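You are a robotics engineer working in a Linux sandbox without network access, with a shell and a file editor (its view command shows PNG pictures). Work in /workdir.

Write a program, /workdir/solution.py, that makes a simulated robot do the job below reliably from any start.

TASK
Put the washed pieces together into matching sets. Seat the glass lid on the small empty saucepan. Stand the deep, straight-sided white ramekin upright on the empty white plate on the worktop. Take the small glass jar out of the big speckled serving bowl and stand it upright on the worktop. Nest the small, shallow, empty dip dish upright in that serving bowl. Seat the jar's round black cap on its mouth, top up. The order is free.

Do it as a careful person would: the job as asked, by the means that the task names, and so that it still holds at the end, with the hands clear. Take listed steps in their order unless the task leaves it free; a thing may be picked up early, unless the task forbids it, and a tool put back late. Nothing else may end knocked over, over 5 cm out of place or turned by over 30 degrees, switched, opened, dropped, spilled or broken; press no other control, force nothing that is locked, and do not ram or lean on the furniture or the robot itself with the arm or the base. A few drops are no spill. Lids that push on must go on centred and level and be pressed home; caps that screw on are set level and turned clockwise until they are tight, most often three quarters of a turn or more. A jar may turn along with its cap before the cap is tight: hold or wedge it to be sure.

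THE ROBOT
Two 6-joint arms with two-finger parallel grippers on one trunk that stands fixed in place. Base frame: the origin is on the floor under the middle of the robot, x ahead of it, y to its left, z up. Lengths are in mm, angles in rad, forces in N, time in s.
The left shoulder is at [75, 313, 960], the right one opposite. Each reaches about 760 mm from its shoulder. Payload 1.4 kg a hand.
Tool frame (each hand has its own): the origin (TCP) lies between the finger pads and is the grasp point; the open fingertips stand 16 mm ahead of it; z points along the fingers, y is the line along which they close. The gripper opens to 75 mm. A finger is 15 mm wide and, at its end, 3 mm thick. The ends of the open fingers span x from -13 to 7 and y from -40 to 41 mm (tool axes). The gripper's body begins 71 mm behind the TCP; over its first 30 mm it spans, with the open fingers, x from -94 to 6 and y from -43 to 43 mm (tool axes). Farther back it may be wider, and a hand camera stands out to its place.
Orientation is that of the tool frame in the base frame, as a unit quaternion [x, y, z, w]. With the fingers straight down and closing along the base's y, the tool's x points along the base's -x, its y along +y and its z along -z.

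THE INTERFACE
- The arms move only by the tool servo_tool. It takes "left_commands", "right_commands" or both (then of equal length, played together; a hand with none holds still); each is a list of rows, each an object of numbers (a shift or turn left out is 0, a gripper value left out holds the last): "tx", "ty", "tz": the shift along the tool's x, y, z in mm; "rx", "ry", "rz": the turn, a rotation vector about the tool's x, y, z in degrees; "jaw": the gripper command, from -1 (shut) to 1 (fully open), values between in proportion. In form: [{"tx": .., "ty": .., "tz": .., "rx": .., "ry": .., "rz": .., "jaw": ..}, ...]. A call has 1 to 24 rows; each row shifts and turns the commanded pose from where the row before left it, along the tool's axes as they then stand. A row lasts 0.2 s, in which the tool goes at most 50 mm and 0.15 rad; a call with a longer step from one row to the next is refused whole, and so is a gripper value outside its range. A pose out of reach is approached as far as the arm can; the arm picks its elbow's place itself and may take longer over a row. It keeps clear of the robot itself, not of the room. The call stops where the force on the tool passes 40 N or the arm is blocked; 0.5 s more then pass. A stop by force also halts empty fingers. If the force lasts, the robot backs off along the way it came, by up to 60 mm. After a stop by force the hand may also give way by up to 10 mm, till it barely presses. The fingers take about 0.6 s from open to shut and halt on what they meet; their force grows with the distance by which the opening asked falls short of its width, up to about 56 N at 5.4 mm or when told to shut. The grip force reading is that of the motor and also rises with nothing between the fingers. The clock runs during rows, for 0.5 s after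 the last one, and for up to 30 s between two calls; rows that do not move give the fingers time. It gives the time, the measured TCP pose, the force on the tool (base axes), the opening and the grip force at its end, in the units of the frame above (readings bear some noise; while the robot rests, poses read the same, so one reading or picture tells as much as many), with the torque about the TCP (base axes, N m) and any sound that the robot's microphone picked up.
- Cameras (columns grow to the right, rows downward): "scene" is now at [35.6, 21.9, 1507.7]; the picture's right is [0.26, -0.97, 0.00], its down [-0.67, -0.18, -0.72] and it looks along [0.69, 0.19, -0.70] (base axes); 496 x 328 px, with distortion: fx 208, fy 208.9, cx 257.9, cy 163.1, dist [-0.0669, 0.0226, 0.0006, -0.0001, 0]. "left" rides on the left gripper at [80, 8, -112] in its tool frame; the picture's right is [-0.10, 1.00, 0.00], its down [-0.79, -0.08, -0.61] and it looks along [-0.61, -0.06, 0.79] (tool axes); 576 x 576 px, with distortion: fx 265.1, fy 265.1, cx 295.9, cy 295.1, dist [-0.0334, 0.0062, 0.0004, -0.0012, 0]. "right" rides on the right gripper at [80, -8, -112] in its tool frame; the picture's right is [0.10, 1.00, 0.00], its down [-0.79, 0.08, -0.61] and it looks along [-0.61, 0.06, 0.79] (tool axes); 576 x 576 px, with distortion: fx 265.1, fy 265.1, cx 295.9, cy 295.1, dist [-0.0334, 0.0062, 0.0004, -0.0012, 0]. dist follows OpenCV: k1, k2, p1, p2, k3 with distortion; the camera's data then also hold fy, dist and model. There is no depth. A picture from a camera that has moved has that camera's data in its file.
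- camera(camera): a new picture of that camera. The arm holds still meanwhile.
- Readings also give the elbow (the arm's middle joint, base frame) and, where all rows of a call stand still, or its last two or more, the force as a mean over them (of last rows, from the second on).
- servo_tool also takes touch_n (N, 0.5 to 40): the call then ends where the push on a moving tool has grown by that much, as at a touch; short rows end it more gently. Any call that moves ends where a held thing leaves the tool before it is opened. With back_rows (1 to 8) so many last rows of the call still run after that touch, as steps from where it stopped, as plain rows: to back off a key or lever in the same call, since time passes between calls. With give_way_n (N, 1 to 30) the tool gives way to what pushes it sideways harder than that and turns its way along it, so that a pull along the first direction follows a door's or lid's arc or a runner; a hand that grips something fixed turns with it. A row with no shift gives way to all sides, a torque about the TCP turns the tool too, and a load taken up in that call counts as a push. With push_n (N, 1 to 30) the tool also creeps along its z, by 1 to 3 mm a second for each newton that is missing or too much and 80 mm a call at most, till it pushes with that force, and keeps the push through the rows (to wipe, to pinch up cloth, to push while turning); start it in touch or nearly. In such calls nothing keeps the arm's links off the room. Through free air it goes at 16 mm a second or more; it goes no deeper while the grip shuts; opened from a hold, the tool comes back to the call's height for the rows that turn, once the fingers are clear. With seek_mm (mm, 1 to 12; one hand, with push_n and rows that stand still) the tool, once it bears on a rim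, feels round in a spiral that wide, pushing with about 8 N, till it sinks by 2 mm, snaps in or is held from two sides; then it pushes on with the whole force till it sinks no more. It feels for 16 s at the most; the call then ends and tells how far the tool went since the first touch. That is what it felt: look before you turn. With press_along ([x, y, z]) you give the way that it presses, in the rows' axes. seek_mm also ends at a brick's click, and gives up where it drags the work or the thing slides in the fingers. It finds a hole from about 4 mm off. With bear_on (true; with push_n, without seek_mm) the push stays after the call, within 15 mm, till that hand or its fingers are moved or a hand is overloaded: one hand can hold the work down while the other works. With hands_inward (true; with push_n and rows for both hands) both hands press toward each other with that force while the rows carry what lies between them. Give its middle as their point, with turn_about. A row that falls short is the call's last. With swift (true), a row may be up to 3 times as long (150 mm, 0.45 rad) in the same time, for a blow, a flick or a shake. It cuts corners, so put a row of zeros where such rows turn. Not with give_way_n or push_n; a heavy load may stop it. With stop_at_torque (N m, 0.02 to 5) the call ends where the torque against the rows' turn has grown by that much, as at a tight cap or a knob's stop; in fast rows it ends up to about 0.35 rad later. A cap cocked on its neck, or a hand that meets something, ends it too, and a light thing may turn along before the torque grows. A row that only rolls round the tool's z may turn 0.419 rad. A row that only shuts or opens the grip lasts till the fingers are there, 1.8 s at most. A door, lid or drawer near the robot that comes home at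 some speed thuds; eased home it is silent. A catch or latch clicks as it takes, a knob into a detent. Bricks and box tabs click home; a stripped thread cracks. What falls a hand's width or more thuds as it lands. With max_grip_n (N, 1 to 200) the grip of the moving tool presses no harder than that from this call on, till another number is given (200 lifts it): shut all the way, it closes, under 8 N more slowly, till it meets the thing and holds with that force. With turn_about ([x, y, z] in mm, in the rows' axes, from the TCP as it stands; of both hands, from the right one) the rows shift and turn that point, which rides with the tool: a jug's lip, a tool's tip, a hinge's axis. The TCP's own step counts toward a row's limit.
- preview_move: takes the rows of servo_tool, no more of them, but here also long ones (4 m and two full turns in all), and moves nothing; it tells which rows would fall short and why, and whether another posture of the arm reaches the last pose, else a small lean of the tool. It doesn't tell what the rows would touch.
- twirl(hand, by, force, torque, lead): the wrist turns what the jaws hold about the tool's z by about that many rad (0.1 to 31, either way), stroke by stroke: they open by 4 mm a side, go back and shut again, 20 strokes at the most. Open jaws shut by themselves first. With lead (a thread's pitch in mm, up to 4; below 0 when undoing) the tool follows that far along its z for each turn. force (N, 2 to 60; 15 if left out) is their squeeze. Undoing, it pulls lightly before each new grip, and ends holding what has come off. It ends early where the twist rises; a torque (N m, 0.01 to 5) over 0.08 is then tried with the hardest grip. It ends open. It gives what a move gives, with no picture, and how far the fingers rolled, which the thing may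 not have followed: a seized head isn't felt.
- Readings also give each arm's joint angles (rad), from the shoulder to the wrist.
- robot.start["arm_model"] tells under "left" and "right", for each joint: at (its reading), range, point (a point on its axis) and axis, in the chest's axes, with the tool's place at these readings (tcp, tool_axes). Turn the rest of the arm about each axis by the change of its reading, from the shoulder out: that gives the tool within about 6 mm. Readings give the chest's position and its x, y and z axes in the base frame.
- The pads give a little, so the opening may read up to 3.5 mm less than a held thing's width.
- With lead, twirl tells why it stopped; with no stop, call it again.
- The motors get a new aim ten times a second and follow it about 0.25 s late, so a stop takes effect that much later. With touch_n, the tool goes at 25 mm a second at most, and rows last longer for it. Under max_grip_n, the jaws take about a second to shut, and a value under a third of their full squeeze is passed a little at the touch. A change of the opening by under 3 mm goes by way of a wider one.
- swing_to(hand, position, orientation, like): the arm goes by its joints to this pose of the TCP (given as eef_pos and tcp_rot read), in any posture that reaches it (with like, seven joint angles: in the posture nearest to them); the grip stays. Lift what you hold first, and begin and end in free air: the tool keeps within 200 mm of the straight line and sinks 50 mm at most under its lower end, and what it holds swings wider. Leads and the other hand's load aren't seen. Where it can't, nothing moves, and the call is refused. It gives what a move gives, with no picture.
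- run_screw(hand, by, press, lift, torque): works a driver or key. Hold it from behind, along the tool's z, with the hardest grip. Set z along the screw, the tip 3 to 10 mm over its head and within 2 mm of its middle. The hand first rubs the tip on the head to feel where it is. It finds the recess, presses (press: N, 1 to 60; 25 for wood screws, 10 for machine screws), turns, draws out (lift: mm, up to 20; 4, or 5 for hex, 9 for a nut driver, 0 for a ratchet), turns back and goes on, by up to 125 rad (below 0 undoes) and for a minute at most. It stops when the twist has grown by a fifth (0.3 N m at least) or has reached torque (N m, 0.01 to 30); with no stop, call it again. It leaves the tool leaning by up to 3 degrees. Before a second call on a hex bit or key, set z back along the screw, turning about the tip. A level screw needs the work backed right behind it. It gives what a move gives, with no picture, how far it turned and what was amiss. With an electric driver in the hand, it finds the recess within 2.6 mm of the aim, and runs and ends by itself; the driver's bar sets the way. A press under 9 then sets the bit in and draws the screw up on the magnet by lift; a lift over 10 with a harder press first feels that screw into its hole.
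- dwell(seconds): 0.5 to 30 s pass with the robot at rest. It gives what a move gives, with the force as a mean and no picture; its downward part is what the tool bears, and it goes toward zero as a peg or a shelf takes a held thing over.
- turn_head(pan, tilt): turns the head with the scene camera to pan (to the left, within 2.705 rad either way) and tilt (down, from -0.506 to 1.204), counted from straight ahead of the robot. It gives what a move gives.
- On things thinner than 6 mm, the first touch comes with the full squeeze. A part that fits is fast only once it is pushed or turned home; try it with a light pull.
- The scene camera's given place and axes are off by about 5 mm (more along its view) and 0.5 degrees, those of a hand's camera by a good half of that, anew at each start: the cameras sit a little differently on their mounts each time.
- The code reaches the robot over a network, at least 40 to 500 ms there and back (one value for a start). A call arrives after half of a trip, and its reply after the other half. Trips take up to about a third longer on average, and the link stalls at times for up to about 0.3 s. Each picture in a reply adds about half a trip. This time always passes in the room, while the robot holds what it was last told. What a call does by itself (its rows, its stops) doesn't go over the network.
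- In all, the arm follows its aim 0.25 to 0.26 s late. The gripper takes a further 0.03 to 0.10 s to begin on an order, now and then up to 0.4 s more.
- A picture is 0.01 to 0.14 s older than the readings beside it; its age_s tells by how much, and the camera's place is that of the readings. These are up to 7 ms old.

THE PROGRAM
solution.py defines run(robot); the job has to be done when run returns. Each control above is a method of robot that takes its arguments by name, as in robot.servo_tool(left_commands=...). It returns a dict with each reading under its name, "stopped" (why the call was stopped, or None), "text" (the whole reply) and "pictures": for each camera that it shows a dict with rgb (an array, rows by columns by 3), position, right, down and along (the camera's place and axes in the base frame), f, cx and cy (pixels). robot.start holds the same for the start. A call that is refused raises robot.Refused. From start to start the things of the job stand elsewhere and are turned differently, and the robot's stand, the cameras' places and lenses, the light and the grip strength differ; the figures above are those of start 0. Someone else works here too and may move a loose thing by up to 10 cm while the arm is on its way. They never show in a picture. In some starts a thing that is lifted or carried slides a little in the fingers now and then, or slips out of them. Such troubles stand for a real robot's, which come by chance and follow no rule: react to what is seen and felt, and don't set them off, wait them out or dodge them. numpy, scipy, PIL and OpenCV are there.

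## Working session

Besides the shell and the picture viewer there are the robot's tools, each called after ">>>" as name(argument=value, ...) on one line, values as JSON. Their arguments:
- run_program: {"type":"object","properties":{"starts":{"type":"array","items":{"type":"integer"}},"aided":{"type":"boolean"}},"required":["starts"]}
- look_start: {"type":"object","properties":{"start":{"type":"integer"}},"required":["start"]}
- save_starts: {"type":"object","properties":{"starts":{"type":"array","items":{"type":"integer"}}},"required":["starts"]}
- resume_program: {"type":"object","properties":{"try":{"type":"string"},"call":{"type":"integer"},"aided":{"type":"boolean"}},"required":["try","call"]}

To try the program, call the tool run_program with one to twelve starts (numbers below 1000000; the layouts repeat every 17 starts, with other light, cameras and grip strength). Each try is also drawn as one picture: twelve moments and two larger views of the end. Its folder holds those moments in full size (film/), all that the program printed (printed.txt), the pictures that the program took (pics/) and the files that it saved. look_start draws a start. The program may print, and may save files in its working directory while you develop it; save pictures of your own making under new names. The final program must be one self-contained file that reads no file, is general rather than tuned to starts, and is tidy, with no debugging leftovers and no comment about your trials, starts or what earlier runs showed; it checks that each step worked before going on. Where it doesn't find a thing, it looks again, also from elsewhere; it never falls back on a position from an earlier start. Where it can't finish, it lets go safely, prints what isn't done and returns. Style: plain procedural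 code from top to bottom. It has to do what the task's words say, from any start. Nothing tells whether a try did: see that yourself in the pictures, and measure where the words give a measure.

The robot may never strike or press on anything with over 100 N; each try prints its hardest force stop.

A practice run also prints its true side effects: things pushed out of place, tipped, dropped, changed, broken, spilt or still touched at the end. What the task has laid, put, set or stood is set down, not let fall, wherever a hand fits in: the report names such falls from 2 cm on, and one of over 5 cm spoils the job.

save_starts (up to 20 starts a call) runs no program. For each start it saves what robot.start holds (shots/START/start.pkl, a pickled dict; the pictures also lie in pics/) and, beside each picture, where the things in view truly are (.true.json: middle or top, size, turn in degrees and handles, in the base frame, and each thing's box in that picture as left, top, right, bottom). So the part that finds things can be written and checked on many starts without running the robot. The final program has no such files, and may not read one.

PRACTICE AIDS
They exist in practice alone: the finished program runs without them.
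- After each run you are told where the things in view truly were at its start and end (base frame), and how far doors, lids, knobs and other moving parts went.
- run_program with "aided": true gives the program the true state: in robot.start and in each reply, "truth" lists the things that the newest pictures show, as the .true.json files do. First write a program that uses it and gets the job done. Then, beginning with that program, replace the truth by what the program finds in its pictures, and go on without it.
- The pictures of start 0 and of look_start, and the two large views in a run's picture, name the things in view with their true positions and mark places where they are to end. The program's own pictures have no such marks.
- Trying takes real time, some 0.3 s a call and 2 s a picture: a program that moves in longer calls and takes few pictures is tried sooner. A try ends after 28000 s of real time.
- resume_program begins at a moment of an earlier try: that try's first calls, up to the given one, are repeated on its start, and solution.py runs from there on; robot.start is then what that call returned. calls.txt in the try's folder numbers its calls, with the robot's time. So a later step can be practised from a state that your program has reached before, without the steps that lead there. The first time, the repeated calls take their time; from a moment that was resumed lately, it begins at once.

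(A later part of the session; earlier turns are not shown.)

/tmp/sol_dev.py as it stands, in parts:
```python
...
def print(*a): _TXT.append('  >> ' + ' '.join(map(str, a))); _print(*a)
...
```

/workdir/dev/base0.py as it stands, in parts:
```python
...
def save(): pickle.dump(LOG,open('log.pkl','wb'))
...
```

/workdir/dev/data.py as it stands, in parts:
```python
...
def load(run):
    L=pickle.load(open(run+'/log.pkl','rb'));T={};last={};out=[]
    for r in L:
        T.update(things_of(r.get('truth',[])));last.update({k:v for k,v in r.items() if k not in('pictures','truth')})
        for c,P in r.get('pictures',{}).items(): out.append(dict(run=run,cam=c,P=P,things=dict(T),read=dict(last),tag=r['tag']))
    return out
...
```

>>> run_program(starts=[3009,3010,3011,3012,3013,3014,3015,3016,3017,3018,3019,3020])

```text
start 3009: the program ran to its end; ended at 691 s after 330 calls; force stops 0; side effects: none; picture: runs/030_start3009/film.png
truly, at the start (base frame, mm): small saucepan lid middle [478.0, 327.0, 929.0], turned -97.0 degrees; small saucepan middle [686.0, 412.0, 949.0], turned 90.0 degrees; ramekin middle [440.0, 50.0, 923.0], turned -90.0 degrees; side plate middle [630.0, 95.0, 910.0], turned -90.0 degrees; green pesto jar middle [630.0, -125.0, 950.0], turned -90.0 degrees; right worktop top [770.0, 115.0, 900.0], turned -90.0 degrees; dip dish middle [410.0, -134.0, 915.0], turned 104.0 degrees; serving bowl middle [630.0, -125.0, 942.0], turned -90.0 degrees; lid middle [450.0, 140.0, 906.0], turned -90.0 degrees; inset hob front knob middle [515.0, 538.0, 920.0], turned to 0.0 degrees (shut 0.0, open 240.0); hob isolator switch middle [600.0, -281.0, 720.0], turned to 90.0 degrees (shut 0.0, open 90.0); inset hob rear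 knob middle [620.0, 538.0, 920.0], turned to 0.0 degrees (shut 0.0, open 240.0); right pan cupboard door middle [394.0, 638.0, 510.0], turned to 0.0 degrees (shut 0.0, open 108.0); striped tea towel middle [592.0, 899.0, 915.0], its own corners [[794.0, 860.0, 913.0], [824.0, 835.0, 913.0], [518.0, 810.0, 913.0], [472.0, 796.0, 915.0]], 38% lying open
truly, at the end (base frame, mm): small saucepan lid middle [686.0, 330.0, 1016.0], turned -99.0 degrees; small saucepan middle [686.0, 412.0, 949.0], turned 90.0 degrees; ramekin middle [634.0, 91.0, 929.0], turned -77.0 degrees; side plate middle [630.0, 95.0, 910.0], turned -90.0 degrees; green pesto jar middle [407.0, 19.0, 943.0], turned -63.0 degrees; right worktop top [770.0, 115.0, 900.0], turned -90.0 degrees; dip dish middle [629.0, -115.0, 922.0], turned 72.0 degrees; serving bowl middle [630.0, -125.0, 942.0], turned -90.0 degrees; lid middle [407.0, 19.0, 983.0], turned -19.0 degrees; inset hob front knob middle [515.0, 538.0, 920.0], turned to 0.0 degrees (shut 0.0, open 240.0); inset hob rear knob middle [620.0, 538.0, 920.0], turned to 0.0 degrees (shut 0.0, open 240.0)
truly, parts that move: inset hob front knob turns from 0 (shut) to 240 (open) degrees: 0 at the start, 0 to 0 on the way, 0 at the end; hob isolator switch turns from 0 (shut) to 90 (open) degrees: 90 at the start, 90 to 90 on the way, 90 at the end; inset hob rear knob turns from 0 (shut) to 240 (open) degrees: 0 at the start, 0 to 0 on the way, 0 at the end; right pan cupboard door turns from 0 (shut) to 108 (open) degrees: 0 at the start, 0 to 0 on the way, 0 at the end; top utensil chest drawer slides from 0 (shut) to 475 (open) mm: 0 at the start, 0 to 0 on the way, 0 at the end; second utensil chest drawer slides from 0 (shut) to 475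 (open) mm: 0 at the start, 0 to 0 on the way, 0 at the end
Setback: the right arm stopped: stopped in row 8 (right hand): the held thing left the tool; the commanded pose is now the measured one.
All pieces are in place and the cap is tight.

start 3010: the program ran to its end; ended at 802 s after 364 calls; force stops 0; side effects: none; picture: runs/030_start3010/film.png
truly, at the start (base frame, mm): small saucepan lid middle [470.0, 200.0, 929.0], turned -90.0 degrees; small saucepan middle [676.0, 282.0, 949.0], turned 91.0 degrees; ramekin middle [434.0, -140.0, 923.0], turned 43.0 degrees; side plate middle [630.0, -5.0, 910.0], turned -90.0 degrees; green pesto jar middle [630.0, -225.0, 950.0], turned -90.0 degrees; right worktop top [770.0, 15.0, 900.0], turned -90.0 degrees; dip dish middle [433.0, -298.0, 915.0], turned -85.0 degrees; serving bowl middle [630.0, -225.0, 942.0], turned -90.0 degrees; lid middle [450.0, 40.0, 906.0], turned -90.0 degrees; inset hob front knob middle [515.0, 438.0, 920.0], turned to 0.0 degrees (shut 0.0, open 240.0); inset hob rear knob middle [620.0, 438.0, 920.0], turned to 0.0 degrees (shut 0.0, open 240.0); top utensil chest drawer middle [592.0, 0.0, 779.0], slid to 0.0 (shut 0.0, open 475.0)
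truly, at the end (base frame, mm): small saucepan lid middle [677.0, 201.0, 1016.0], turned -87.0 degrees; small saucepan middle [676.0, 282.0, 949.0], turned 91.0 degrees; ramekin middle [632.0, -6.0, 929.0], turned 51.0 degrees; side plate middle [630.0, -5.0, 910.0], turned -90.0 degrees; green pesto jar middle [412.0, -111.0, 943.0], turned -77.0 degrees; right worktop top [770.0, 15.0, 900.0], turned -90.0 degrees; dip dish middle [638.0, -225.0, 922.0], turned -49.0 degrees; serving bowl middle [630.0, -225.0, 942.0], turned -90.0 degrees; lid middle [412.0, -111.0, 983.0], turned -14.0 degrees; inset hob front knob middle [515.0, 438.0, 920.0], turned to 0.0 degrees (shut 0.0, open 240.0); inset hob rear knob middle [620.0, 438.0, 920.0], turned to 0.0 degrees (shut 0.0, open 240.0)
truly, parts that move: inset hob front knob turns from 0 (shut) to 240 (open) degrees: 0 at the start, 0 to 0 on the way, 0 at the end; inset hob rear knob turns from 0 (shut) to 240 (open) degrees: 0 at the start, 0 to 0 on the way, 0 at the end; top utensil chest drawer slides from 0 (shut) to 475 (open) mm: 0 at the start, 0 to 0 on the way, 0 at the end; second utensil chest drawer slides from 0 (shut) to 475 (open) mm: 0 at the start, 0 to 0 on the way, 0 at the end; hob isolator switch turns from 0 (shut) to 90 (open) degrees: 90 at the start, 90 to 90 on the way, 90 at the end
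Setback: the ramekin is not where it was thought to be.
Setback: the jar is not where it was thought to be.
Setback on the way back: the right arm stopped: out of reach.
All pieces are in place and the cap is tight.

start 3011: the program ran to its end; ended at 880 s after 393 calls; force stops 0; side effects: none; picture: runs/030_start3011/film.png
truly, at the start (base frame, mm): small saucepan lid middle [470.0, 300.0, 929.0], turned -90.0 degrees; small saucepan middle [711.0, 404.0, 949.0], turned 99.0 degrees; ramekin middle [424.0, 28.0, 923.0], turned -175.0 degrees; side plate middle [630.0, 95.0, 910.0], turned -90.0 degrees; green pesto jar middle [630.0, -125.0, 950.0], turned -90.0 degrees; right worktop top [770.0, 115.0, 900.0], turned -90.0 degrees; dip dish middle [430.0, -102.0, 915.0], turned -74.0 degrees; serving bowl middle [630.0, -125.0, 942.0], turned -90.0 degrees; lid middle [450.0, 140.0, 906.0], turned -90.0 degrees; inset hob front knob middle [515.0, 538.0, 920.0], turned to 0.0 degrees (shut 0.0, open 240.0); hob isolator switch middle [600.0, -281.0, 720.0], turned to 90.0 degrees (shut 0.0, open 90.0); inset hob rear knob middle [620.0, 538.0, 920.0], turned to 0.0 degrees (shut 0.0, open 240.0); right pan cupboard door middle [394.0, 638.0, 510.0], turned to 0.0 degrees (shut 0.0, open 108.0); striped tea towel middle [592.0, 899.0, 915.0], its own corners [[794.0, 860.0, 913.0], [824.0, 835.0, 913.0], [518.0, 810.0, 913.0], [472.0, 796.0, 915.0]], 38% lying open
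truly, at the end (base frame, mm): small saucepan lid middle [722.0, 324.0, 1016.0], turned -89.0 degrees; small saucepan middle [711.0, 405.0, 949.0], turned 98.0 degrees; ramekin middle [632.0, 92.0, 929.0], turned -138.0 degrees; side plate middle [630.0, 95.0, 910.0], turned -90.0 degrees; green pesto jar middle [412.0, 24.0, 943.0], turned -69.0 degrees; right worktop top [770.0, 115.0, 900.0], turned -90.0 degrees; dip dish middle [641.0, -125.0, 922.0], turned -50.0 degrees; serving bowl middle [630.0, -125.0, 942.0], turned -90.0 degrees; lid middle [412.0, 24.0, 983.0], turned -20.0 degrees; inset hob front knob middle [515.0, 538.0, 920.0], turned to 0.0 degrees (shut 0.0, open 240.0); inset hob rear knob middle [620.0, 538.0, 920.0], turned to 0.0 degrees (shut 0.0, open 240.0)
truly, parts that move: inset hob front knob turns from 0 (shut) to 240 (open) degrees: 0 at the start, 0 to 0 on the way, 0 at the end; hob isolator switch turns from 0 (shut) to 90 (open) degrees: 90 at the start, 90 to 90 on the way, 90 at the end; inset hob rear knob turns from 0 (shut) to 240 (open) degrees: 0 at the start, 0 to 0 on the way, 0 at the end; right pan cupboard door turns from 0 (shut) to 108 (open) degrees: 0 at the start, 0 to 0 on the way, 0 at the end; top utensil chest drawer slides from 0 (shut) to 475 (open) mm: 0 at the start, 0 to 0 on the way, 0 at the end; second utensil chest drawer slides from 0 (shut) to 475 (open) mm: 0 at the start, 0 to 0 on the way, 0 at the end
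All pieces are in place and the cap is tight.

start 3012: the program ran to its end; ended at 681 s after 320 calls; force stops 0; side effects: none; picture: runs/030_start3012/film.png
truly, at the start (base frame, mm): small saucepan lid middle [431.0, 70.0, 929.0], turned -169.0 degrees; small saucepan middle [679.0, 138.0, 949.0], turned 94.0 degrees; ramekin middle [399.0, -226.0, 923.0], turned -154.0 degrees; side plate middle [630.0, -155.0, 910.0], turned -90.0 degrees; green pesto jar middle [630.0, -375.0, 950.0], turned -90.0 degrees; right worktop top [770.0, -135.0, 900.0], turned -90.0 degrees; dip dish middle [453.0, -430.0, 915.0], turned 118.0 degrees; serving bowl middle [630.0, -375.0, 942.0], turned -90.0 degrees; lid middle [450.0, -110.0, 906.0], turned -90.0 degrees; inset hob front knob middle [515.0, 288.0, 920.0], turned to 0.0 degrees (shut 0.0, open 240.0); inset hob rear knob middle [620.0, 288.0, 920.0], turned to 0.0 degrees (shut 0.0, open 240.0); top utensil chest drawer middle [592.0, -150.0, 779.0], slid to 0.0 (shut 0.0, open 475.0); right pan cupboard door middle [394.0, 388.0, 510.0], turned to 0.0 degrees (shut 0.0, open 108.0); second utensil chest drawer middle [592.0, -150.0, 635.0], slid to 0.0 (shut 0.0, open 475.0)
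truly, at the end (base frame, mm): small saucepan lid middle [684.0, 56.0, 1015.0], turned -161.0 degrees; small saucepan middle [679.0, 138.0, 949.0], turned 94.0 degrees; ramekin middle [631.0, -156.0, 929.0], turned -151.0 degrees; side plate middle [630.0, -155.0, 910.0], turned -90.0 degrees; green pesto jar middle [415.0, 17.0, 943.0], turned -45.0 degrees; right worktop top [770.0, -135.0, 900.0], turned -90.0 degrees; dip dish middle [639.0, -376.0, 922.0], turned 97.0 degrees; serving bowl middle [630.0, -375.0, 942.0], turned -90.0 degrees; lid middle [415.0, 17.0, 983.0], turned 11.0 degrees; striped tea towel middle [592.0, 649.0, 915.0], its own corners [[794.0, 610.0, 913.0], [824.0, 585.0, 913.0], [518.0, 560.0, 913.0], [472.0, 546.0, 915.0]], 38% lying open; inset hob front knob middle [515.0, 288.0, 920.0], turned to 0.0 degrees (shut 0.0, open 240.0)
truly, parts that move: inset hob front knob turns from 0 (shut) to 240 (open) degrees: 0 at the start, 0 to 0 on the way, 0 at the end; inset hob rear knob turns from 0 (shut) to 240 (open) degrees: 0 at the start, 0 to 0 on the way, 0 at the end; top utensil chest drawer slides from 0 (shut) to 475 (open) mm: 0 at the start, 0 to 0 on the way, 0 at the end; right pan cupboard door turns from 0 (shut) to 108 (open) degrees: 0 at the start, 0 to 0 on the way, 0 at the end; second utensil chest drawer slides from 0 (shut) to 475 (open) mm: 0 at the start, 0 to 0 on the way, 0 at the end; table hob rear knob turns from 0 (shut) to 240 (open) degrees: 0 at the start, 0 to 0 on the way, 0 at the end
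Setback: the lid is not where it was thought to be.
All pieces are in place and the cap is tight.

start 3013: the program ran to its end; ended at 764 s after 312 calls; force stops 0; side effects: none; picture: runs/030_start3013/film.png
truly, at the start (base frame, mm): small saucepan lid middle [448.0, 236.0, 929.0], turned 113.0 degrees; small saucepan middle [700.0, 289.0, 949.0], turned 88.0 degrees; ramekin middle [420.0, -93.0, 923.0], turned 106.0 degrees; side plate middle [630.0, -5.0, 910.0], turned -90.0 degrees; green pesto jar middle [630.0, -225.0, 950.0], turned -90.0 degrees; right worktop top [770.0, 15.0, 900.0], turned -90.0 degrees; dip dish middle [441.0, -237.0, 915.0], turned 175.0 degrees; serving bowl middle [630.0, -225.0, 942.0], turned -90.0 degrees; lid middle [450.0, 40.0, 906.0], turned -90.0 degrees; inset hob front knob middle [515.0, 438.0, 920.0], turned to 0.0 degrees (shut 0.0, open 240.0); inset hob rear knob middle [620.0, 438.0, 920.0], turned to 0.0 degrees (shut 0.0, open 240.0); top utensil chest drawer middle [592.0, 0.0, 779.0], slid to 0.0 (shut 0.0, open 475.0)
truly, at the end (base frame, mm): small saucepan lid middle [696.0, 207.0, 1015.0], turned 114.0 degrees; small saucepan middle [700.0, 289.0, 949.0], turned 88.0 degrees; ramekin middle [631.0, -7.0, 929.0], turned 105.0 degrees; side plate middle [630.0, -5.0, 910.0], turned -90.0 degrees; green pesto jar middle [409.0, -99.0, 943.0], turned -74.0 degrees; right worktop top [770.0, 15.0, 900.0], turned -90.0 degrees; dip dish middle [641.0, -228.0, 922.0], turned -156.0 degrees; serving bowl middle [630.0, -225.0, 942.0], turned -90.0 degrees; lid middle [409.0, -99.0, 983.0], turned -17.0 degrees; inset hob front knob middle [515.0, 438.0, 920.0], turned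 to 0.0 degrees (shut 0.0, open 240.0); inset hob rear knob middle [620.0, 438.0, 920.0], turned to 0.0 degrees (shut 0.0, open 240.0)
truly, parts that move: inset hob front knob turns from 0 (shut) to 240 (open) degrees: 0 at the start, 0 to 0 on the way, 0 at the end; inset hob rear knob turns from 0 (shut) to 240 (open) degrees: 0 at the start, 0 to 0 on the way, 0 at the end; top utensil chest drawer slides from 0 (shut) to 475 (open) mm: 0 at the start, 0 to 0 on the way, 0 at the end; second utensil chest drawer slides from 0 (shut) to 475 (open) mm: 0 at the start, 0 to 0 on the way, 0 at the end; hob isolator switch turns from 0 (shut) to 90 (open) degrees: 90 at the start, 90 to 90 on the way, 90 at the end
All pieces are in place and the cap is tight.

start 3014: the program ran to its end; ended at 607 s after 304 calls; force stops 0; side effects: none; picture: runs/030_start3014/film.png
truly, at the start (base frame, mm): small saucepan lid middle [371.0, 218.0, 929.0], turned 179.0 degrees; small saucepan middle [625.0, 275.0, 949.0], turned 90.0 degrees; ramekin middle [409.0, -96.0, 923.0], turned -86.0 degrees; side plate middle [580.0, -5.0, 910.0], turned -90.0 degrees; green pesto jar middle [580.0, -225.0, 950.0], turned -90.0 degrees; right worktop top [720.0, 15.0, 900.0], turned -90.0 degrees; dip dish middle [397.0, -290.0, 915.0], turned -146.0 degrees; serving bowl middle [580.0, -225.0, 942.0], turned -90.0 degrees; lid middle [400.0, 40.0, 906.0], turned -90.0 degrees; hob isolator switch middle [550.0, -381.0, 720.0], turned to 90.0 degrees (shut 0.0, open 90.0); inset hob front knob middle [465.0, 438.0, 920.0], turned to 0.0 degrees (shut 0.0, open 240.0); inset hob rear knob middle [570.0, 438.0, 920.0], turned to 0.0 degrees (shut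 0.0, open 240.0); top utensil chest drawer middle [542.0, 0.0, 779.0], slid to 0.0 (shut 0.0, open 475.0)
truly, at the end (base frame, mm): small saucepan lid middle [624.0, 190.0, 1016.0], turned -178.0 degrees; small saucepan middle [625.0, 275.0, 949.0], turned 90.0 degrees; ramekin middle [581.0, -5.0, 929.0], turned -71.0 degrees; side plate middle [580.0, -5.0, 910.0], turned -90.0 degrees; green pesto jar middle [371.0, -97.0, 943.0], turned -67.0 degrees; right worktop top [720.0, 15.0, 900.0], turned -90.0 degrees; dip dish middle [579.0, -217.0, 922.0], turned -139.0 degrees; serving bowl middle [580.0, -225.0, 942.0], turned -90.0 degrees; lid middle [371.0, -97.0, 983.0], turned -13.0 degrees; inset hob front knob middle [465.0, 438.0, 920.0], turned to 0.0 degrees (shut 0.0, open 240.0); inset hob rear knob middle [570.0, 438.0, 920.0], turned to 0.0 degrees (shut 0.0, open 240.0); striped tea towel middle [542.0, 799.0, 915.0], its own corners [[744.0, 760.0, 913.0], [774.0, 735.0, 913.0], [468.0, 710.0, 913.0], [422.0, 696.0, 915.0]], 38% lying open
truly, parts that move: hob isolator switch turns from 0 (shut) to 90 (open) degrees: 90 at the start, 90 to 90 on the way, 90 at the end; inset hob front knob turns from 0 (shut) to 240 (open) degrees: 0 at the start, 0 to 0 on the way, 0 at the end; inset hob rear knob turns from 0 (shut) to 240 (open) degrees: 0 at the start, 0 to 0 on the way, 0 at the end; top utensil chest drawer slides from 0 (shut) to 475 (open) mm: 0 at the start, 0 to 0 on the way, 0 at the end; second utensil chest drawer slides from 0 (shut) to 475 (open) mm: 0 at the start, 0 to 0 on the way, 0 at the end
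All pieces are in place and the cap is tight.

start 3015: the program ran to its end; ended at 677 s after 333 calls; force stops 0; side effects: none; picture: runs/030_start3015/film.png
truly, at the start (base frame, mm): small saucepan lid middle [441.0, 286.0, 929.0], turned -85.0 degrees; small saucepan middle [714.0, 361.0, 949.0], turned 76.0 degrees; ramekin middle [429.0, -35.0, 923.0], turned 155.0 degrees; side plate middle [630.0, 45.0, 910.0], turned -90.0 degrees; green pesto jar middle [630.0, -175.0, 950.0], turned -90.0 degrees; right worktop top [770.0, 65.0, 900.0], turned -90.0 degrees; dip dish middle [398.0, -254.0, 915.0], turned 16.0 degrees; serving bowl middle [630.0, -175.0, 942.0], turned -90.0 degrees; lid middle [450.0, 90.0, 906.0], turned -90.0 degrees; inset hob front knob middle [515.0, 488.0, 920.0], turned to 0.0 degrees (shut 0.0, open 240.0); hob isolator switch middle [600.0, -331.0, 720.0], turned to 90.0 degrees (shut 0.0, open 90.0); inset hob rear knob middle [620.0, 488.0, 920.0], turned to 0.0 degrees (shut 0.0, open 240.0); right pan cupboard door middle [394.0, 588.0, 510.0], turned to 0.0 degrees (shut 0.0, open 108.0)
truly, at the end (base frame, mm): small saucepan lid middle [694.0, 279.0, 1016.0], turned -85.0 degrees; small saucepan middle [714.0, 361.0, 949.0], turned 76.0 degrees; ramekin middle [633.0, 43.0, 929.0], turned 179.0 degrees; side plate middle [630.0, 45.0, 910.0], turned -90.0 degrees; green pesto jar middle [415.0, -28.0, 943.0], turned -75.0 degrees; right worktop top [770.0, 65.0, 900.0], turned -90.0 degrees; dip dish middle [633.0, -175.0, 922.0], turned 50.0 degrees; serving bowl middle [630.0, -175.0, 942.0], turned -90.0 degrees; lid middle [415.0, -28.0, 983.0], turned -25.0 degrees; inset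 hob front knob middle [515.0, 488.0, 920.0], turned to 0.0 degrees (shut 0.0, open 240.0); inset hob rear knob middle [620.0, 488.0, 920.0], turned to 0.0 degrees (shut 0.0, open 240.0)
truly, parts that move: inset hob front knob turns from 0 (shut) to 240 (open) degrees: 0 at the start, 0 to 0 on the way, 0 at the end; hob isolator switch turns from 0 (shut) to 90 (open) degrees: 90 at the start, 90 to 90 on the way, 90 at the end; inset hob rear knob turns from 0 (shut) to 240 (open) degrees: 0 at the start, 0 to 0 on the way, 0 at the end; right pan cupboard door turns from 0 (shut) to 108 (open) degrees: 0 at the start, 0 to 0 on the way, 0 at the end; top utensil chest drawer slides from 0 (shut) to 475 (open) mm: 0 at the start, 0 to 0 on the way, 0 at the end; second utensil chest drawer slides from 0 (shut) to 475 (open) mm: 0 at the start, 0 to 0 on the way, 0 at the end
All pieces are in place and the cap is tight.

start 3016: the program ran to its end; ended at 706 s after 304 calls; force stops 0; side effects: none; picture: runs/030_start3016/film.png
truly, at the start (base frame, mm): small saucepan lid middle [452.0, 242.0, 929.0], turned 5.0 degrees; small saucepan middle [675.0, 275.0, 949.0], turned 90.0 degrees; ramekin middle [463.0, -64.0, 923.0], turned -82.0 degrees; side plate middle [630.0, -5.0, 910.0], turned -90.0 degrees; green pesto jar middle [630.0, -225.0, 950.0], turned -90.0 degrees; right worktop top [770.0, 15.0, 900.0], turned -90.0 degrees; dip dish middle [418.0, -219.0, 915.0], turned -38.0 degrees; serving bowl middle [630.0, -225.0, 942.0], turned -90.0 degrees; lid middle [450.0, 40.0, 906.0], turned -90.0 degrees; inset hob front knob middle [515.0, 438.0, 920.0], turned to 0.0 degrees (shut 0.0, open 240.0); inset hob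 rear knob middle [620.0, 438.0, 920.0], turned to 0.0 degrees (shut 0.0, open 240.0); top utensil chest drawer middle [592.0, 0.0, 779.0], slid to 0.0 (shut 0.0, open 475.0)
truly, at the end (base frame, mm): small saucepan lid middle [673.0, 191.0, 1016.0], turned 3.0 degrees; small saucepan middle [675.0, 275.0, 949.0], turned 90.0 degrees; ramekin middle [630.0, -4.0, 929.0], turned -89.0 degrees; side plate middle [630.0, -5.0, 910.0], turned -90.0 degrees; green pesto jar middle [417.0, -81.0, 943.0], turned -72.0 degrees; right worktop top [770.0, 15.0, 900.0], turned -90.0 degrees; dip dish middle [634.0, -218.0, 922.0], turned -73.0 degrees; serving bowl middle [630.0, -225.0, 942.0], turned -90.0 degrees; lid middle [417.0, -81.0, 983.0], turned -15.0 degrees; inset hob front knob middle [515.0, 438.0, 920.0], turned to 0.0 degrees (shut 0.0, open 240.0); inset hob rear knob middle [620.0, 438.0, 920.0], turned to 0.0 degrees (shut 0.0, open 240.0)
truly, parts that move: inset hob front knob turns from 0 (shut) to 240 (open) degrees: 0 at the start, 0 to 0 on the way, 0 at the end; inset hob rear knob turns from 0 (shut) to 240 (open) degrees: 0 at the start, 0 to 0 on the way, 0 at the end; top utensil chest drawer slides from 0 (shut) to 475 (open) mm: 0 at the start, 0 to 0 on the way, 0 at the end; second utensil chest drawer slides from 0 (shut) to 475 (open) mm: 0 at the start, 0 to 0 on the way, 0 at the end
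All pieces are in place and the cap is tight.

start 3017: the program ran to its end; ended at 716 s after 334 calls; force stops 0; side effects: none; picture: runs/030_start3017/film.png
truly, at the start (base frame, mm): small saucepan lid middle [462.0, 215.0, 929.0], turned 177.0 degrees; small saucepan middle [696.0, 254.0, 949.0], turned 82.0 degrees; ramekin middle [422.0, -121.0, 923.0], turned 65.0 degrees; side plate middle [661.0, -51.0, 910.0], turned -3.0 degrees; green pesto jar middle [630.0, -275.0, 950.0], turned -90.0 degrees; right worktop top [770.0, -35.0, 900.0], turned -90.0 degrees; dip dish middle [460.0, -290.0, 915.0], turned 177.0 degrees; serving bowl middle [630.0, -275.0, 942.0], turned -90.0 degrees; lid middle [450.0, -10.0, 906.0], turned -90.0 degrees; inset hob rear knob middle [620.0, 388.0, 920.0], turned to 0.0 degrees (shut 0.0, open 240.0); top utensil chest drawer middle [592.0, -50.0, 779.0], slid to 0.0 (shut 0.0, open 475.0); right pan cupboard door middle [394.0, 488.0, 510.0], turned to 0.0 degrees (shut 0.0, open 108.0)
truly, at the end (base frame, mm): small saucepan lid middle [684.0, 173.0, 1016.0], turned 177.0 degrees; small saucepan middle [696.0, 254.0, 949.0], turned 82.0 degrees; ramekin middle [662.0, -54.0, 929.0], turned 85.0 degrees; side plate middle [661.0, -51.0, 910.0], turned -3.0 degrees; green pesto jar middle [406.0, -159.0, 943.0], turned -76.0 degrees; right worktop top [770.0, -35.0, 900.0], turned -90.0 degrees; dip dish middle [635.0, -282.0, 922.0], turned -153.0 degrees; serving bowl middle [630.0, -275.0, 942.0], turned -90.0 degrees; lid middle [406.0, -159.0, 983.0], turned -21.0 degrees; inset hob front knob middle [515.0, 388.0, 920.0], turned to 0.0 degrees (shut 0.0, open 240.0); striped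 tea towel middle [592.0, 749.0, 915.0], its own corners [[794.0, 710.0, 913.0], [824.0, 685.0, 913.0], [518.0, 660.0, 913.0], [472.0, 646.0, 915.0]], 38% lying open
truly, parts that move: inset hob rear knob turns from 0 (shut) to 240 (open) degrees: 0 at the start, 0 to 0 on the way, 0 at the end; top utensil chest drawer slides from 0 (shut) to 475 (open) mm: 0 at the start, 0 to 0 on the way, 0 at the end; right pan cupboard door turns from 0 (shut) to 108 (open) degrees: 0 at the start, 0 to 0 on the way, 0 at the end; inset hob front knob turns from 0 (shut) to 240 (open) degrees: 0 at the start, 0 to 0 on the way, 0 at the end; second utensil chest drawer slides from 0 (shut) to 475 (open) mm: 0 at the start, 0 to 0 on the way, 0 at the end
All pieces are in place and the cap is tight.

start 3018: the program ran to its end; ended at 667 s after 304 calls; force stops 0; side effects: none; picture: runs/030_start3018/film.png
truly, at the start (base frame, mm): small saucepan lid middle [420.0, 200.0, 929.0], turned -90.0 degrees; small saucepan middle [625.0, 275.0, 949.0], turned 90.0 degrees; ramekin middle [415.0, -53.0, 923.0], turned 5.0 degrees; side plate middle [580.0, -5.0, 910.0], turned -90.0 degrees; green pesto jar middle [580.0, -225.0, 950.0], turned -90.0 degrees; right worktop top [720.0, 15.0, 900.0], turned -90.0 degrees; dip dish middle [370.0, -217.0, 915.0], turned 12.0 degrees; serving bowl middle [580.0, -225.0, 942.0], turned -90.0 degrees; lid middle [400.0, 40.0, 906.0], turned -90.0 degrees; hob isolator switch middle [550.0, -381.0, 720.0], turned to 90.0 degrees (shut 0.0, open 90.0); inset hob front knob middle [465.0, 438.0, 920.0], turned to 0.0 degrees (shut 0.0, open 240.0); inset hob rear knob middle [570.0, 438.0, 920.0],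 turned to 0.0 degrees (shut 0.0, open 240.0)
truly, at the end (base frame, mm): small saucepan lid middle [624.0, 192.0, 1015.0], turned -86.0 degrees; small saucepan middle [625.0, 275.0, 949.0], turned 90.0 degrees; ramekin middle [580.0, -6.0, 929.0], turned -2.0 degrees; side plate middle [580.0, -5.0, 910.0], turned -90.0 degrees; green pesto jar middle [362.0, -77.0, 943.0], turned -64.0 degrees; right worktop top [720.0, 15.0, 900.0], turned -90.0 degrees; dip dish middle [584.0, -216.0, 922.0], turned 0.0 degrees; serving bowl middle [580.0, -225.0, 942.0], turned -90.0 degrees; lid middle [362.0, -77.0, 983.0], turned -15.0 degrees; inset hob front knob middle [465.0, 438.0, 920.0], turned to 0.0 degrees (shut 0.0, open 240.0); inset hob rear knob middle [570.0, 438.0, 920.0], turned to 0.0 degrees (shut 0.0, open 240.0); striped tea towel middle [542.0, 799.0, 915.0], its own corners [[744.0, 760.0, 913.0], [774.0, 735.0, 913.0], [468.0, 710.0, 913.0], [422.0, 696.0, 915.0]], 38% lying open
truly, parts that move: hob isolator switch turns from 0 (shut) to 90 (open) degrees: 90 at the start, 90 to 90 on the way, 90 at the end; inset hob front knob turns from 0 (shut) to 240 (open) degrees: 0 at the start, 0 to 0 on the way, 0 at the end; inset hob rear knob turns from 0 (shut) to 240 (open) degrees: 0 at the start, 0 to 0 on the way, 0 at the end; top utensil chest drawer slides from 0 (shut) to 475 (open) mm: 0 at the start, 0 to 0 on the way, 0 at the end; second utensil chest drawer slides from 0 (shut) to 475 (open) mm: 0 at the start, 0 to 0 on the way, 0 at the end
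All pieces are in place and the cap is tight.

start 3019: the program ran to its end; ended at 664 s after 340 calls; force stops 0; side effects: none; picture: runs/030_start3019/film.png
truly, at the start (base frame, mm): small saucepan lid middle [471.0, 47.0, 929.0], turned 2.0 degrees; small saucepan middle [730.0, 111.0, 949.0], turned 90.0 degrees; ramekin middle [479.0, -251.0, 923.0], turned -98.0 degrees; side plate middle [680.0, -205.0, 910.0], turned -90.0 degrees; green pesto jar middle [680.0, -425.0, 950.0], turned -90.0 degrees; right worktop top [820.0, -185.0, 900.0], turned -90.0 degrees; dip dish middle [446.0, -481.0, 915.0], turned 179.0 degrees; serving bowl middle [680.0, -425.0, 942.0], turned -90.0 degrees; lid middle [500.0, -160.0, 906.0], turned -90.0 degrees; inset hob front knob middle [565.0, 238.0, 920.0], turned to 0.0 degrees (shut 0.0, open 240.0); top utensil chest drawer middle [642.0, -200.0, 779.0], slid to 0.0 (shut 0.0, open 475.0); inset hob rear knob middle [670.0, 238.0, 920.0], turned to 0.0 degrees (shut 0.0, open 240.0); right pan cupboard door middle [444.0, 338.0, 510.0], turned to 0.0 degrees (shut 0.0, open 108.0); second utensil chest drawer middle [642.0, -200.0, 635.0], slid to 0.0 (shut 0.0, open 475.0); striped tea towel middle [642.0, 599.0, 915.0], its own corners [[844.0, 560.0, 913.0], [874.0, 535.0, 913.0], [568.0, 510.0, 913.0], [522.0, 496.0, 915.0]], 38% lying open
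truly, at the end (base frame, mm): small saucepan lid middle [730.0, 28.0, 1015.0], turned -4.0 degrees; small saucepan middle [730.0, 111.0, 949.0], turned 90.0 degrees; ramekin middle [684.0, -209.0, 929.0], turned -76.0 degrees; side plate middle [680.0, -205.0, 910.0], turned -90.0 degrees; green pesto jar middle [468.0, -29.0, 943.0], turned -45.0 degrees; right worktop top [820.0, -185.0, 900.0], turned -90.0 degrees; dip dish middle [670.0, -437.0, 922.0], turned -166.0 degrees; serving bowl middle [680.0, -425.0, 942.0], turned -90.0 degrees; lid middle [468.0, -29.0, 983.0], turned 16.0 degrees; striped tea towel middle [642.0, 599.0, 915.0], its own corners [[844.0, 560.0, 913.0], [874.0, 535.0, 913.0], [568.0, 510.0, 913.0], [522.0, 496.0, 915.0]], 38% lying open
truly, parts that move: inset hob front knob turns from 0 (shut) to 240 (open) degrees: 0 at the start, 0 to 0 on the way, 0 at the end; top utensil chest drawer slides from 0 (shut) to 475 (open) mm: 0 at the start, 0 to 0 on the way, 0 at the end; inset hob rear knob turns from 0 (shut) to 240 (open) degrees: 0 at the start, 0 to 0 on the way, 0 at the end; right pan cupboard door turns from 0 (shut) to 108 (open) degrees: 0 at the start, 0 to 0 on the way, 0 at the end; second utensil chest drawer slides from 0 (shut) to 475 (open) mm: 0 at the start, 0 to 0 on the way, 0 at the end; table hob rear knob turns from 0 (shut) to 240 (open) degrees: 0 at the start, 0 to 0 on the way, 0 at the end
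All pieces are in place and the cap is tight.

start 3020: the program ran to its end; ended at 839 s after 351 calls; force stops 0; side effects: none; picture: runs/030_start3020/film.png
truly, at the start (base frame, mm): small saucepan lid middle [443.0, 160.0, 929.0], turned 96.0 degrees; small saucepan middle [675.0, 225.0, 949.0], turned 90.0 degrees; ramekin middle [411.0, -100.0, 923.0], turned -87.0 degrees; side plate middle [630.0, -55.0, 910.0], turned -90.0 degrees; green pesto jar middle [630.0, -275.0, 950.0], turned -90.0 degrees; right worktop top [770.0, -35.0, 900.0], turned -90.0 degrees; dip dish middle [390.0, -261.0, 915.0], turned 6.0 degrees; serving bowl middle [630.0, -275.0, 942.0], turned -90.0 degrees; lid middle [450.0, -10.0, 906.0], turned -90.0 degrees; inset hob front knob middle [515.0, 388.0, 920.0], turned to 0.0 degrees (shut 0.0, open 240.0); inset hob rear knob middle [620.0, 388.0, 920.0], turned to 0.0 degrees (shut 0.0, open 240.0); hob isolator switch middle [600.0, -431.0, 720.0], turned to 90.0 degrees (shut 0.0, open 90.0); right pan cupboard door middle [394.0, 488.0, 510.0], turned to 0.0 degrees (shut 0.0, open 108.0)
truly, at the end (base frame, mm): small saucepan lid middle [674.0, 141.0, 1015.0], turned 86.0 degrees; small saucepan middle [675.0, 225.0, 949.0], turned 90.0 degrees; ramekin middle [639.0, -46.0, 929.0], turned -73.0 degrees; side plate middle [630.0, -55.0, 910.0], turned -90.0 degrees; green pesto jar middle [398.0, -121.0, 943.0], turned -74.0 degrees; right worktop top [770.0, -35.0, 900.0], turned -90.0 degrees; dip dish middle [637.0, -276.0, 922.0], turned -41.0 degrees; serving bowl middle [630.0, -275.0, 942.0], turned -90.0 degrees; lid middle [398.0, -121.0, 983.0], turned 4.0 degrees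; inset hob front knob middle [515.0, 388.0, 920.0], turned to 0.0 degrees (shut 0.0, open 240.0); striped tea towel middle [592.0, 749.0, 915.0], its own corners [[794.0, 710.0, 913.0], [824.0, 685.0, 913.0], [518.0, 660.0, 913.0], [472.0, 646.0, 915.0]], 38% lying open
truly, parts that move: inset hob front knob turns from 0 (shut) to 240 (open) degrees: 0 at the start, 0 to 0 on the way, 0 at the end; inset hob rear knob turns from 0 (shut) to 240 (open) degrees: 0 at the start, 0 to 0 on the way, 0 at the end; hob isolator switch turns from 0 (shut) to 90 (open) degrees: 90 at the start, 90 to 90 on the way, 90 at the end; right pan cupboard door turns from 0 (shut) to 108 (open) degrees: 0 at the start, 0 to 0 on the way, 0 at the end; top utensil chest drawer slides from 0 (shut) to 475 (open) mm: 0 at the start, 0 to 0 on the way, 0 at the end; second utensil chest drawer slides from 0 (shut) to 475 (open) mm: 0 at the start, 0 to 0 on the way, 0 at the end
Setback: the jar slipped.
Setback: the dish is not where it was thought to be.
All pieces are in place and the cap is tight.
```

View /workdir/runs/030_start3010/film.png

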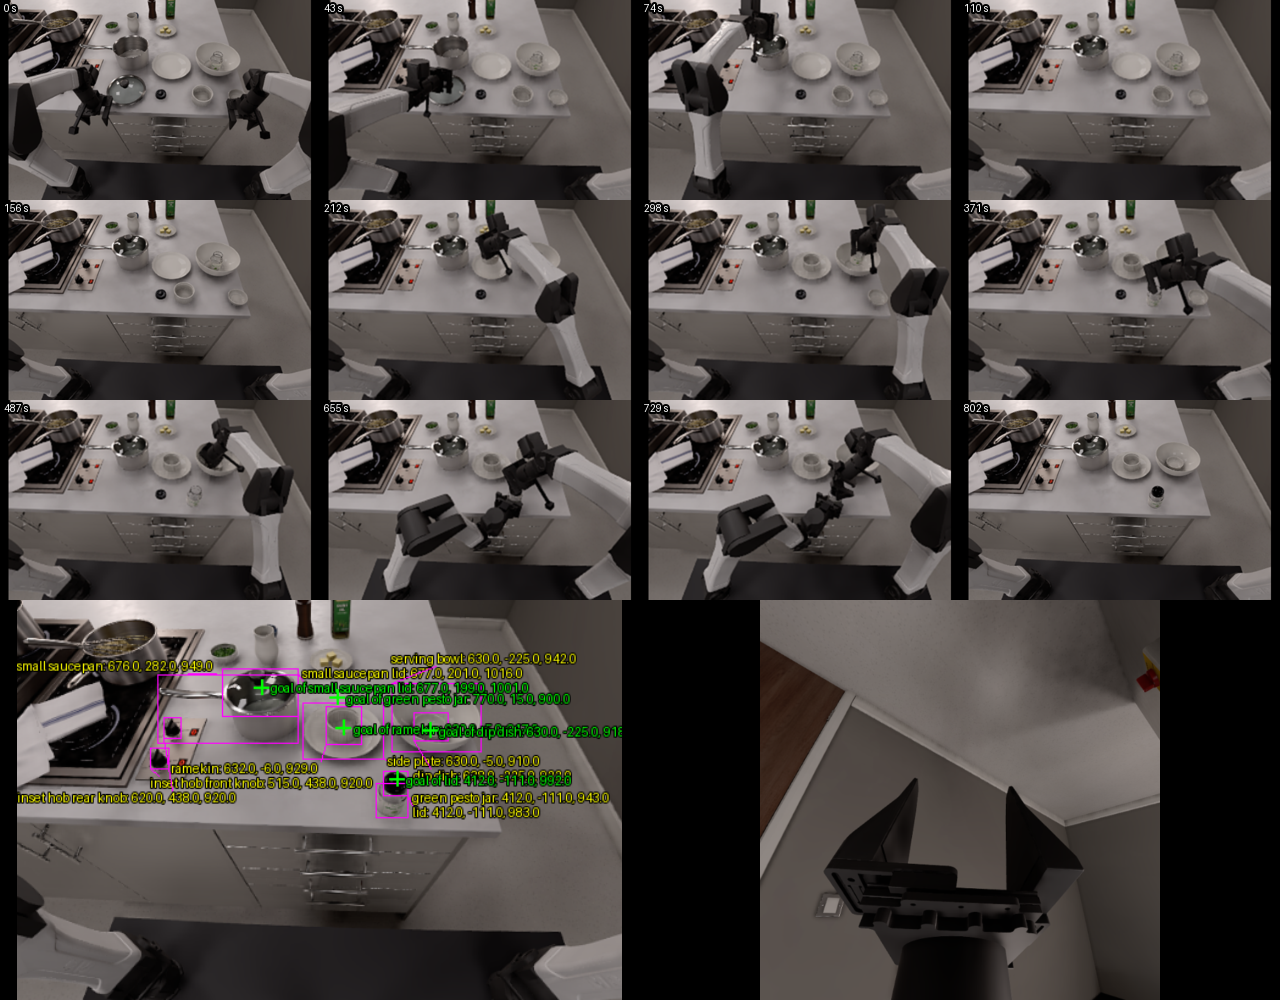

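```bash
cd /workdir/runs; ls 030_start3010; ls 030_start3010/pics | wc -l; head -5 030_start3010/calls.txt | cut -c1-300; grep -n -i "reach\|left the tool\|stopped" 030_start30*/calls.txt | cut -c1-300 | head
```

```text
calls.txt
film
film.png
pics
printed.txt
solution.py
136
1 4.2 s servo_tool
2 8.2 s servo_tool
3 8.3 s camera
4 15.7 s servo_tool
5 19.7 s servo_tool
```

```bash
cd /workdir/runs/030_start3010; ls pics | grep png | tr '\n' ' '; echo; awk '$2>255 && $2<420' calls.txt | tr '\n' ';' | sed 's/servo_tool/sv/g'; ls film
```

```text
000_left.png 000_right.png 000_scene.png 004_scene.png 011_left.png 016_left.png 020_left.png 026_left.png 031_left.png 035_left.png 041_left.png 046_left.png 054_left.png 057_scene.png 064_right.png 069_right.png 080_scene.png 086_right.png 091_right.png 094_right.png 099_right.png 102_right.png 106_right.png 110_right.png 115_right.png 118_right.png 124_right.png 131_right.png 134_scene.png 137_right.png 142_right.png 151_right.png 156_right.png 169_right.png 196_scene.png 200_left.png 203_scene.png 208_right.png 213_right.png 217_right.png 221_right.png 226_right.png 229_right.png 233_right.png 243_right.png 245_scene.png 249_right.png 253_right.png 256_right.png 261_right.png 265_right.png 268_right.png 274_right.png 280_right.png 285_right.png 291_right.png 293_scene.png 297_left.png 302_left.png 311_right.png 315_right.png 318_right.png 336_right.png 354_right.png 372_right.png 387_right.png 404_left.png 407_scene.png 
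102 255.5 s sv;103 257.3 s sv;104 258.8 s dwell;105 258.9 s camera;106 264.0 s sv;107 267.5 s sv;108 267.6 s camera;109 273.3 s sv;110 274.8 s dwell;111 274.9 s camera;112 278.4 s sv;113 280.4 s sv;114 281.9 s dwell;115 282.0 s camera;116 285.2 s sv;117 286.9 s sv;118 290.5 s sv;119 292.0 s sv;120 293.8 s sv;121 296.3 s sv;122 297.7 s dwell;123 297.8 s camera;124 302.4 s sv;125 306.2 s sv;126 308.5 s sv;127 309.9 s dwell;128 310.0 s camera;129 312.8 s sv;130 314.9 s sv;131 316.5 s sv;132 318.1 s sv;133 319.8 s sv;134 321.4 s sv;135 323.1 s sv;136 324.7 s sv;137 326.1 s sv;138 327.6 s sv;139 329.0 s dwell;140 329.1 s camera;141 331.8 s dwell;142 335.6 s sv;143 339.0 s sv;144 340.1 s dwell;145 343.1 s sv;146 344.9 s sv;147 348.5 s sv;148 351.9 s sv;149 356.4 s sv;150 358.0 s sv;151 359.7 s sv;152 361.3 s sv;153 363.0 s sv;154 365.8 s sv;155 368.5 s sv;156 370.5 s sv;157 372.2 s sv;158 373.9 s sv;159 375.9 s sv;160 380.6 s sv;161 385.3 s sv;162 390.1 s sv;163 390.3 s camera;164 395.1 s sv;165 398.6 s sv;166 400.0 s dwell;167 400.1 s camera;168 405.4 s sv;169 408.8 s sv;170 409.0 s camera;171 415.1 s sv;172 418.7 s sv;00_0s.png
01_43s.png
02_74s.png
03_110s.png
04_156s.png
05_212s.png
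06_298s.png
07_371s.png
08_487s.png
09_655s.png
10_729s.png
11_802s.png
```

```bash
cd /workdir/runs/030_start3010/pics; python - <<'E'
from PIL import Image, ImageDraw
import json
names=['134_scene','137_right','142_right','151_right','156_right','169_right','196_scene','200_left','203_scene']
W=Image.new('RGB',(1500,1300))
for i,n in enumerate(names):
    im=Image.open(n+'.png').convert('RGB')
    if 'scene' not in n: im=im.crop((38,0,538,430))
    ImageDraw.Draw(im).text((5,5),n,fill=(255,255,0))
    W.paste(im,(500*(i%3),433*(i//3)))
    print(n,json.load(open(n+'.json')).get('position'))
W.save('/tmp/a.png')
E
```

```text
134_scene [26.9, 2.5, 1491.3]
137_right [461.5, -249.3, 1112.5]
142_right [495.8, -242.5, 1052.8]
151_right [496.5, -245.4, 1030.4]
156_right [301.4, -169.5, 1034.1]
169_right [305.1, -166.0, 1027.1]
196_scene [26.9, 2.5, 1491.3]
200_left [347.6, 44.6, 1115.5]
203_scene [26.9, 2.5, 1491.3]
```

View /tmp/a.png

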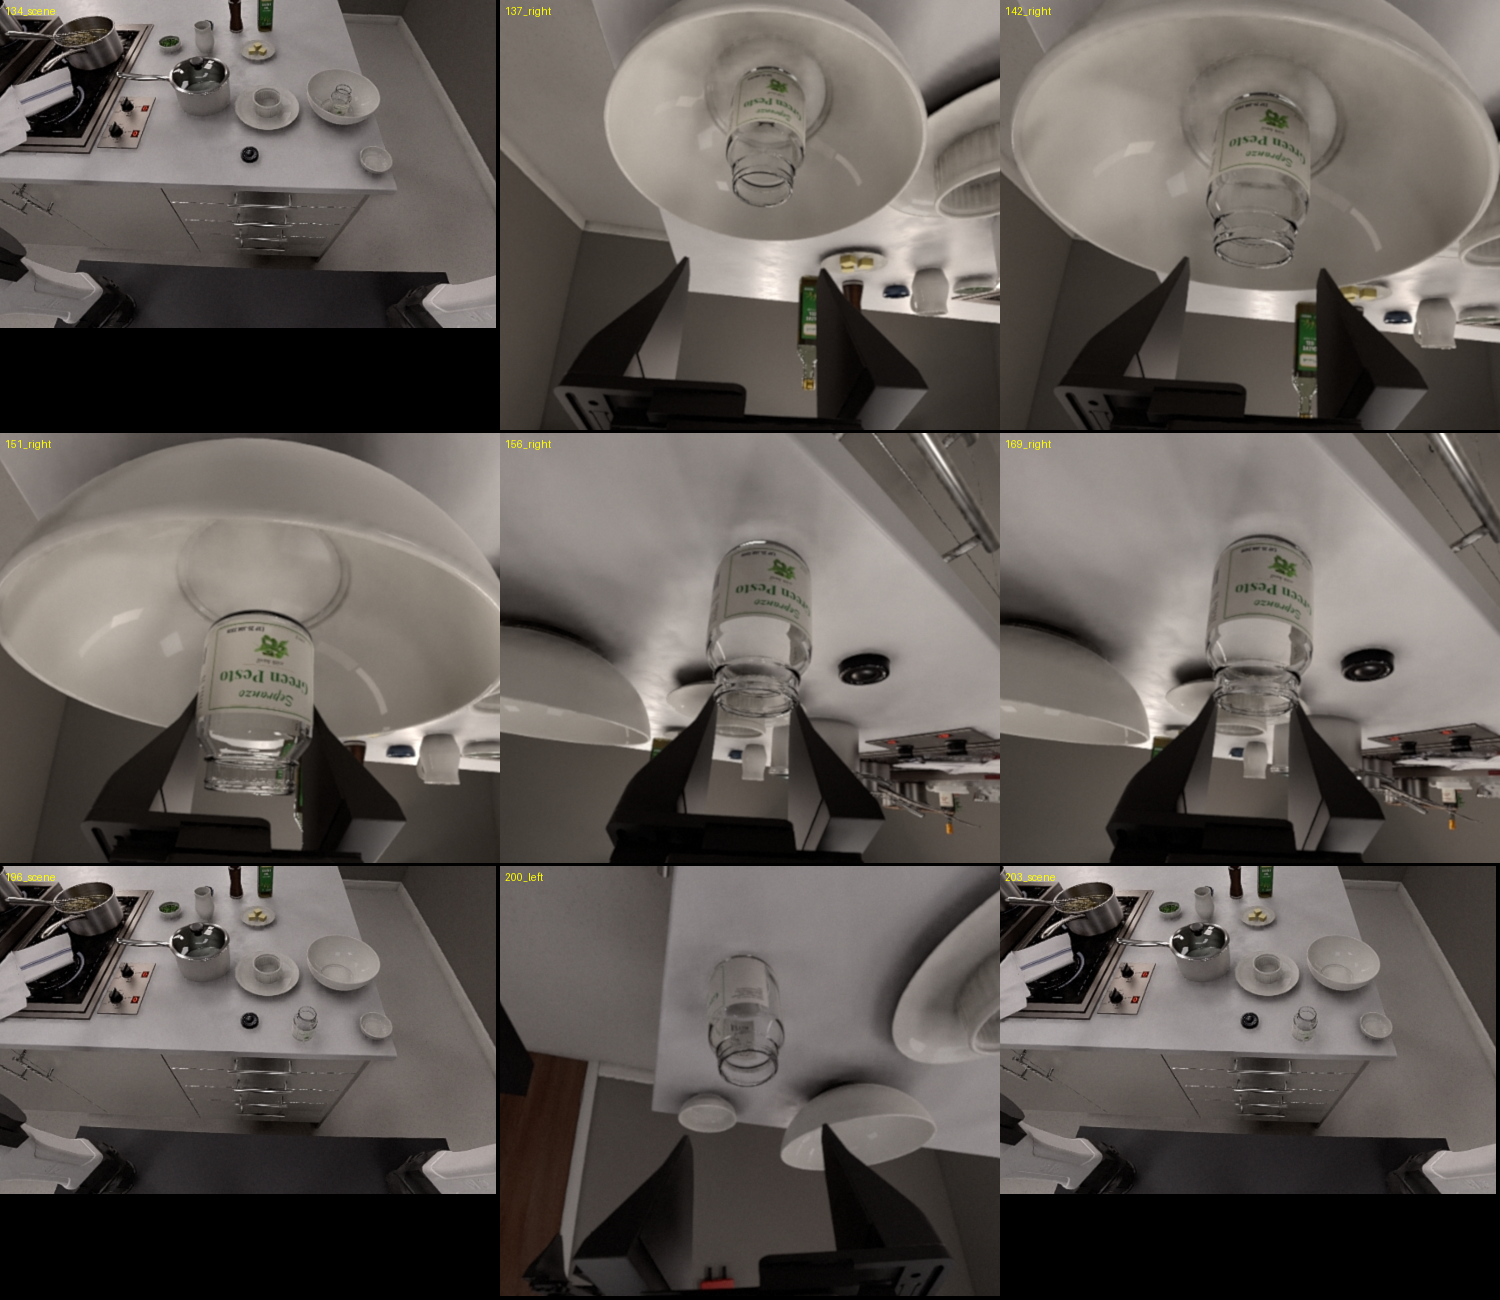

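```bash
cd /workdir/runs; for r in 3009 3020 3012; do echo == $r; ls 030_start$r/pics | grep png | sed 's/.png//; s/_right/r/; s/_left/l/; s/_scene/S/' | tr '\n' ' '; echo; done
```

```text
== 3009
000l 000r 000S 004S 011l 016l 021l 026l 031l 035l 047l 052l 060l 063S 067l 072l 075l 080l 084l 088l 092l 098l 105l 108S 114r 119r 128r 134r 139r 143r 150r 153S 156r 160r 164r 168r 176S 179r 183r 187r 192r 197r 200r 205r 211r 218r 221S 224l 228l 231l 236l 240l 243l 249l 253l 259l 262S 265l 270l 278r 282r 286r 304r 322r 340r 356r 373l 375S 
== 3020
000l 000r 000S 004S 011l 016l 020l 025l 031l 035l 040l 045l 053l 056S 063r 068r 073r 078r 081r 085r 090r 095r 102r 105S 108r 113r 131S 134r 139r 151r 157r 161r 166r 172r 175S 178r 182r 192S 198r 203r 207r 211r 216r 219r 224r 230r 237r 240S 243r 247r 250r 255r 259r 262r 270r 275r 281r 283S 287l 292l 301r 305r 308r 326r 344r 362r 378r 395l 398S 
== 3012
000l 000r 000S 004S 011l 016l 027S 035l 040l 045l 052l 057l 061l 066l 071l 079l 081S 087r 092r 096r 101r 105r 108r 113r 118r 124r 127S 130r 134r 141r 147r 151r 156r 162r 165S 168r 172r 176r 180r 185r 189r 193r 203r 205S 208r 212r 215r 220r 224r 227r 231r 237r 241r 248r 250S 253l 258l 267r 271r 275r 294r 311r 328r 344r 361l 363S 
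```

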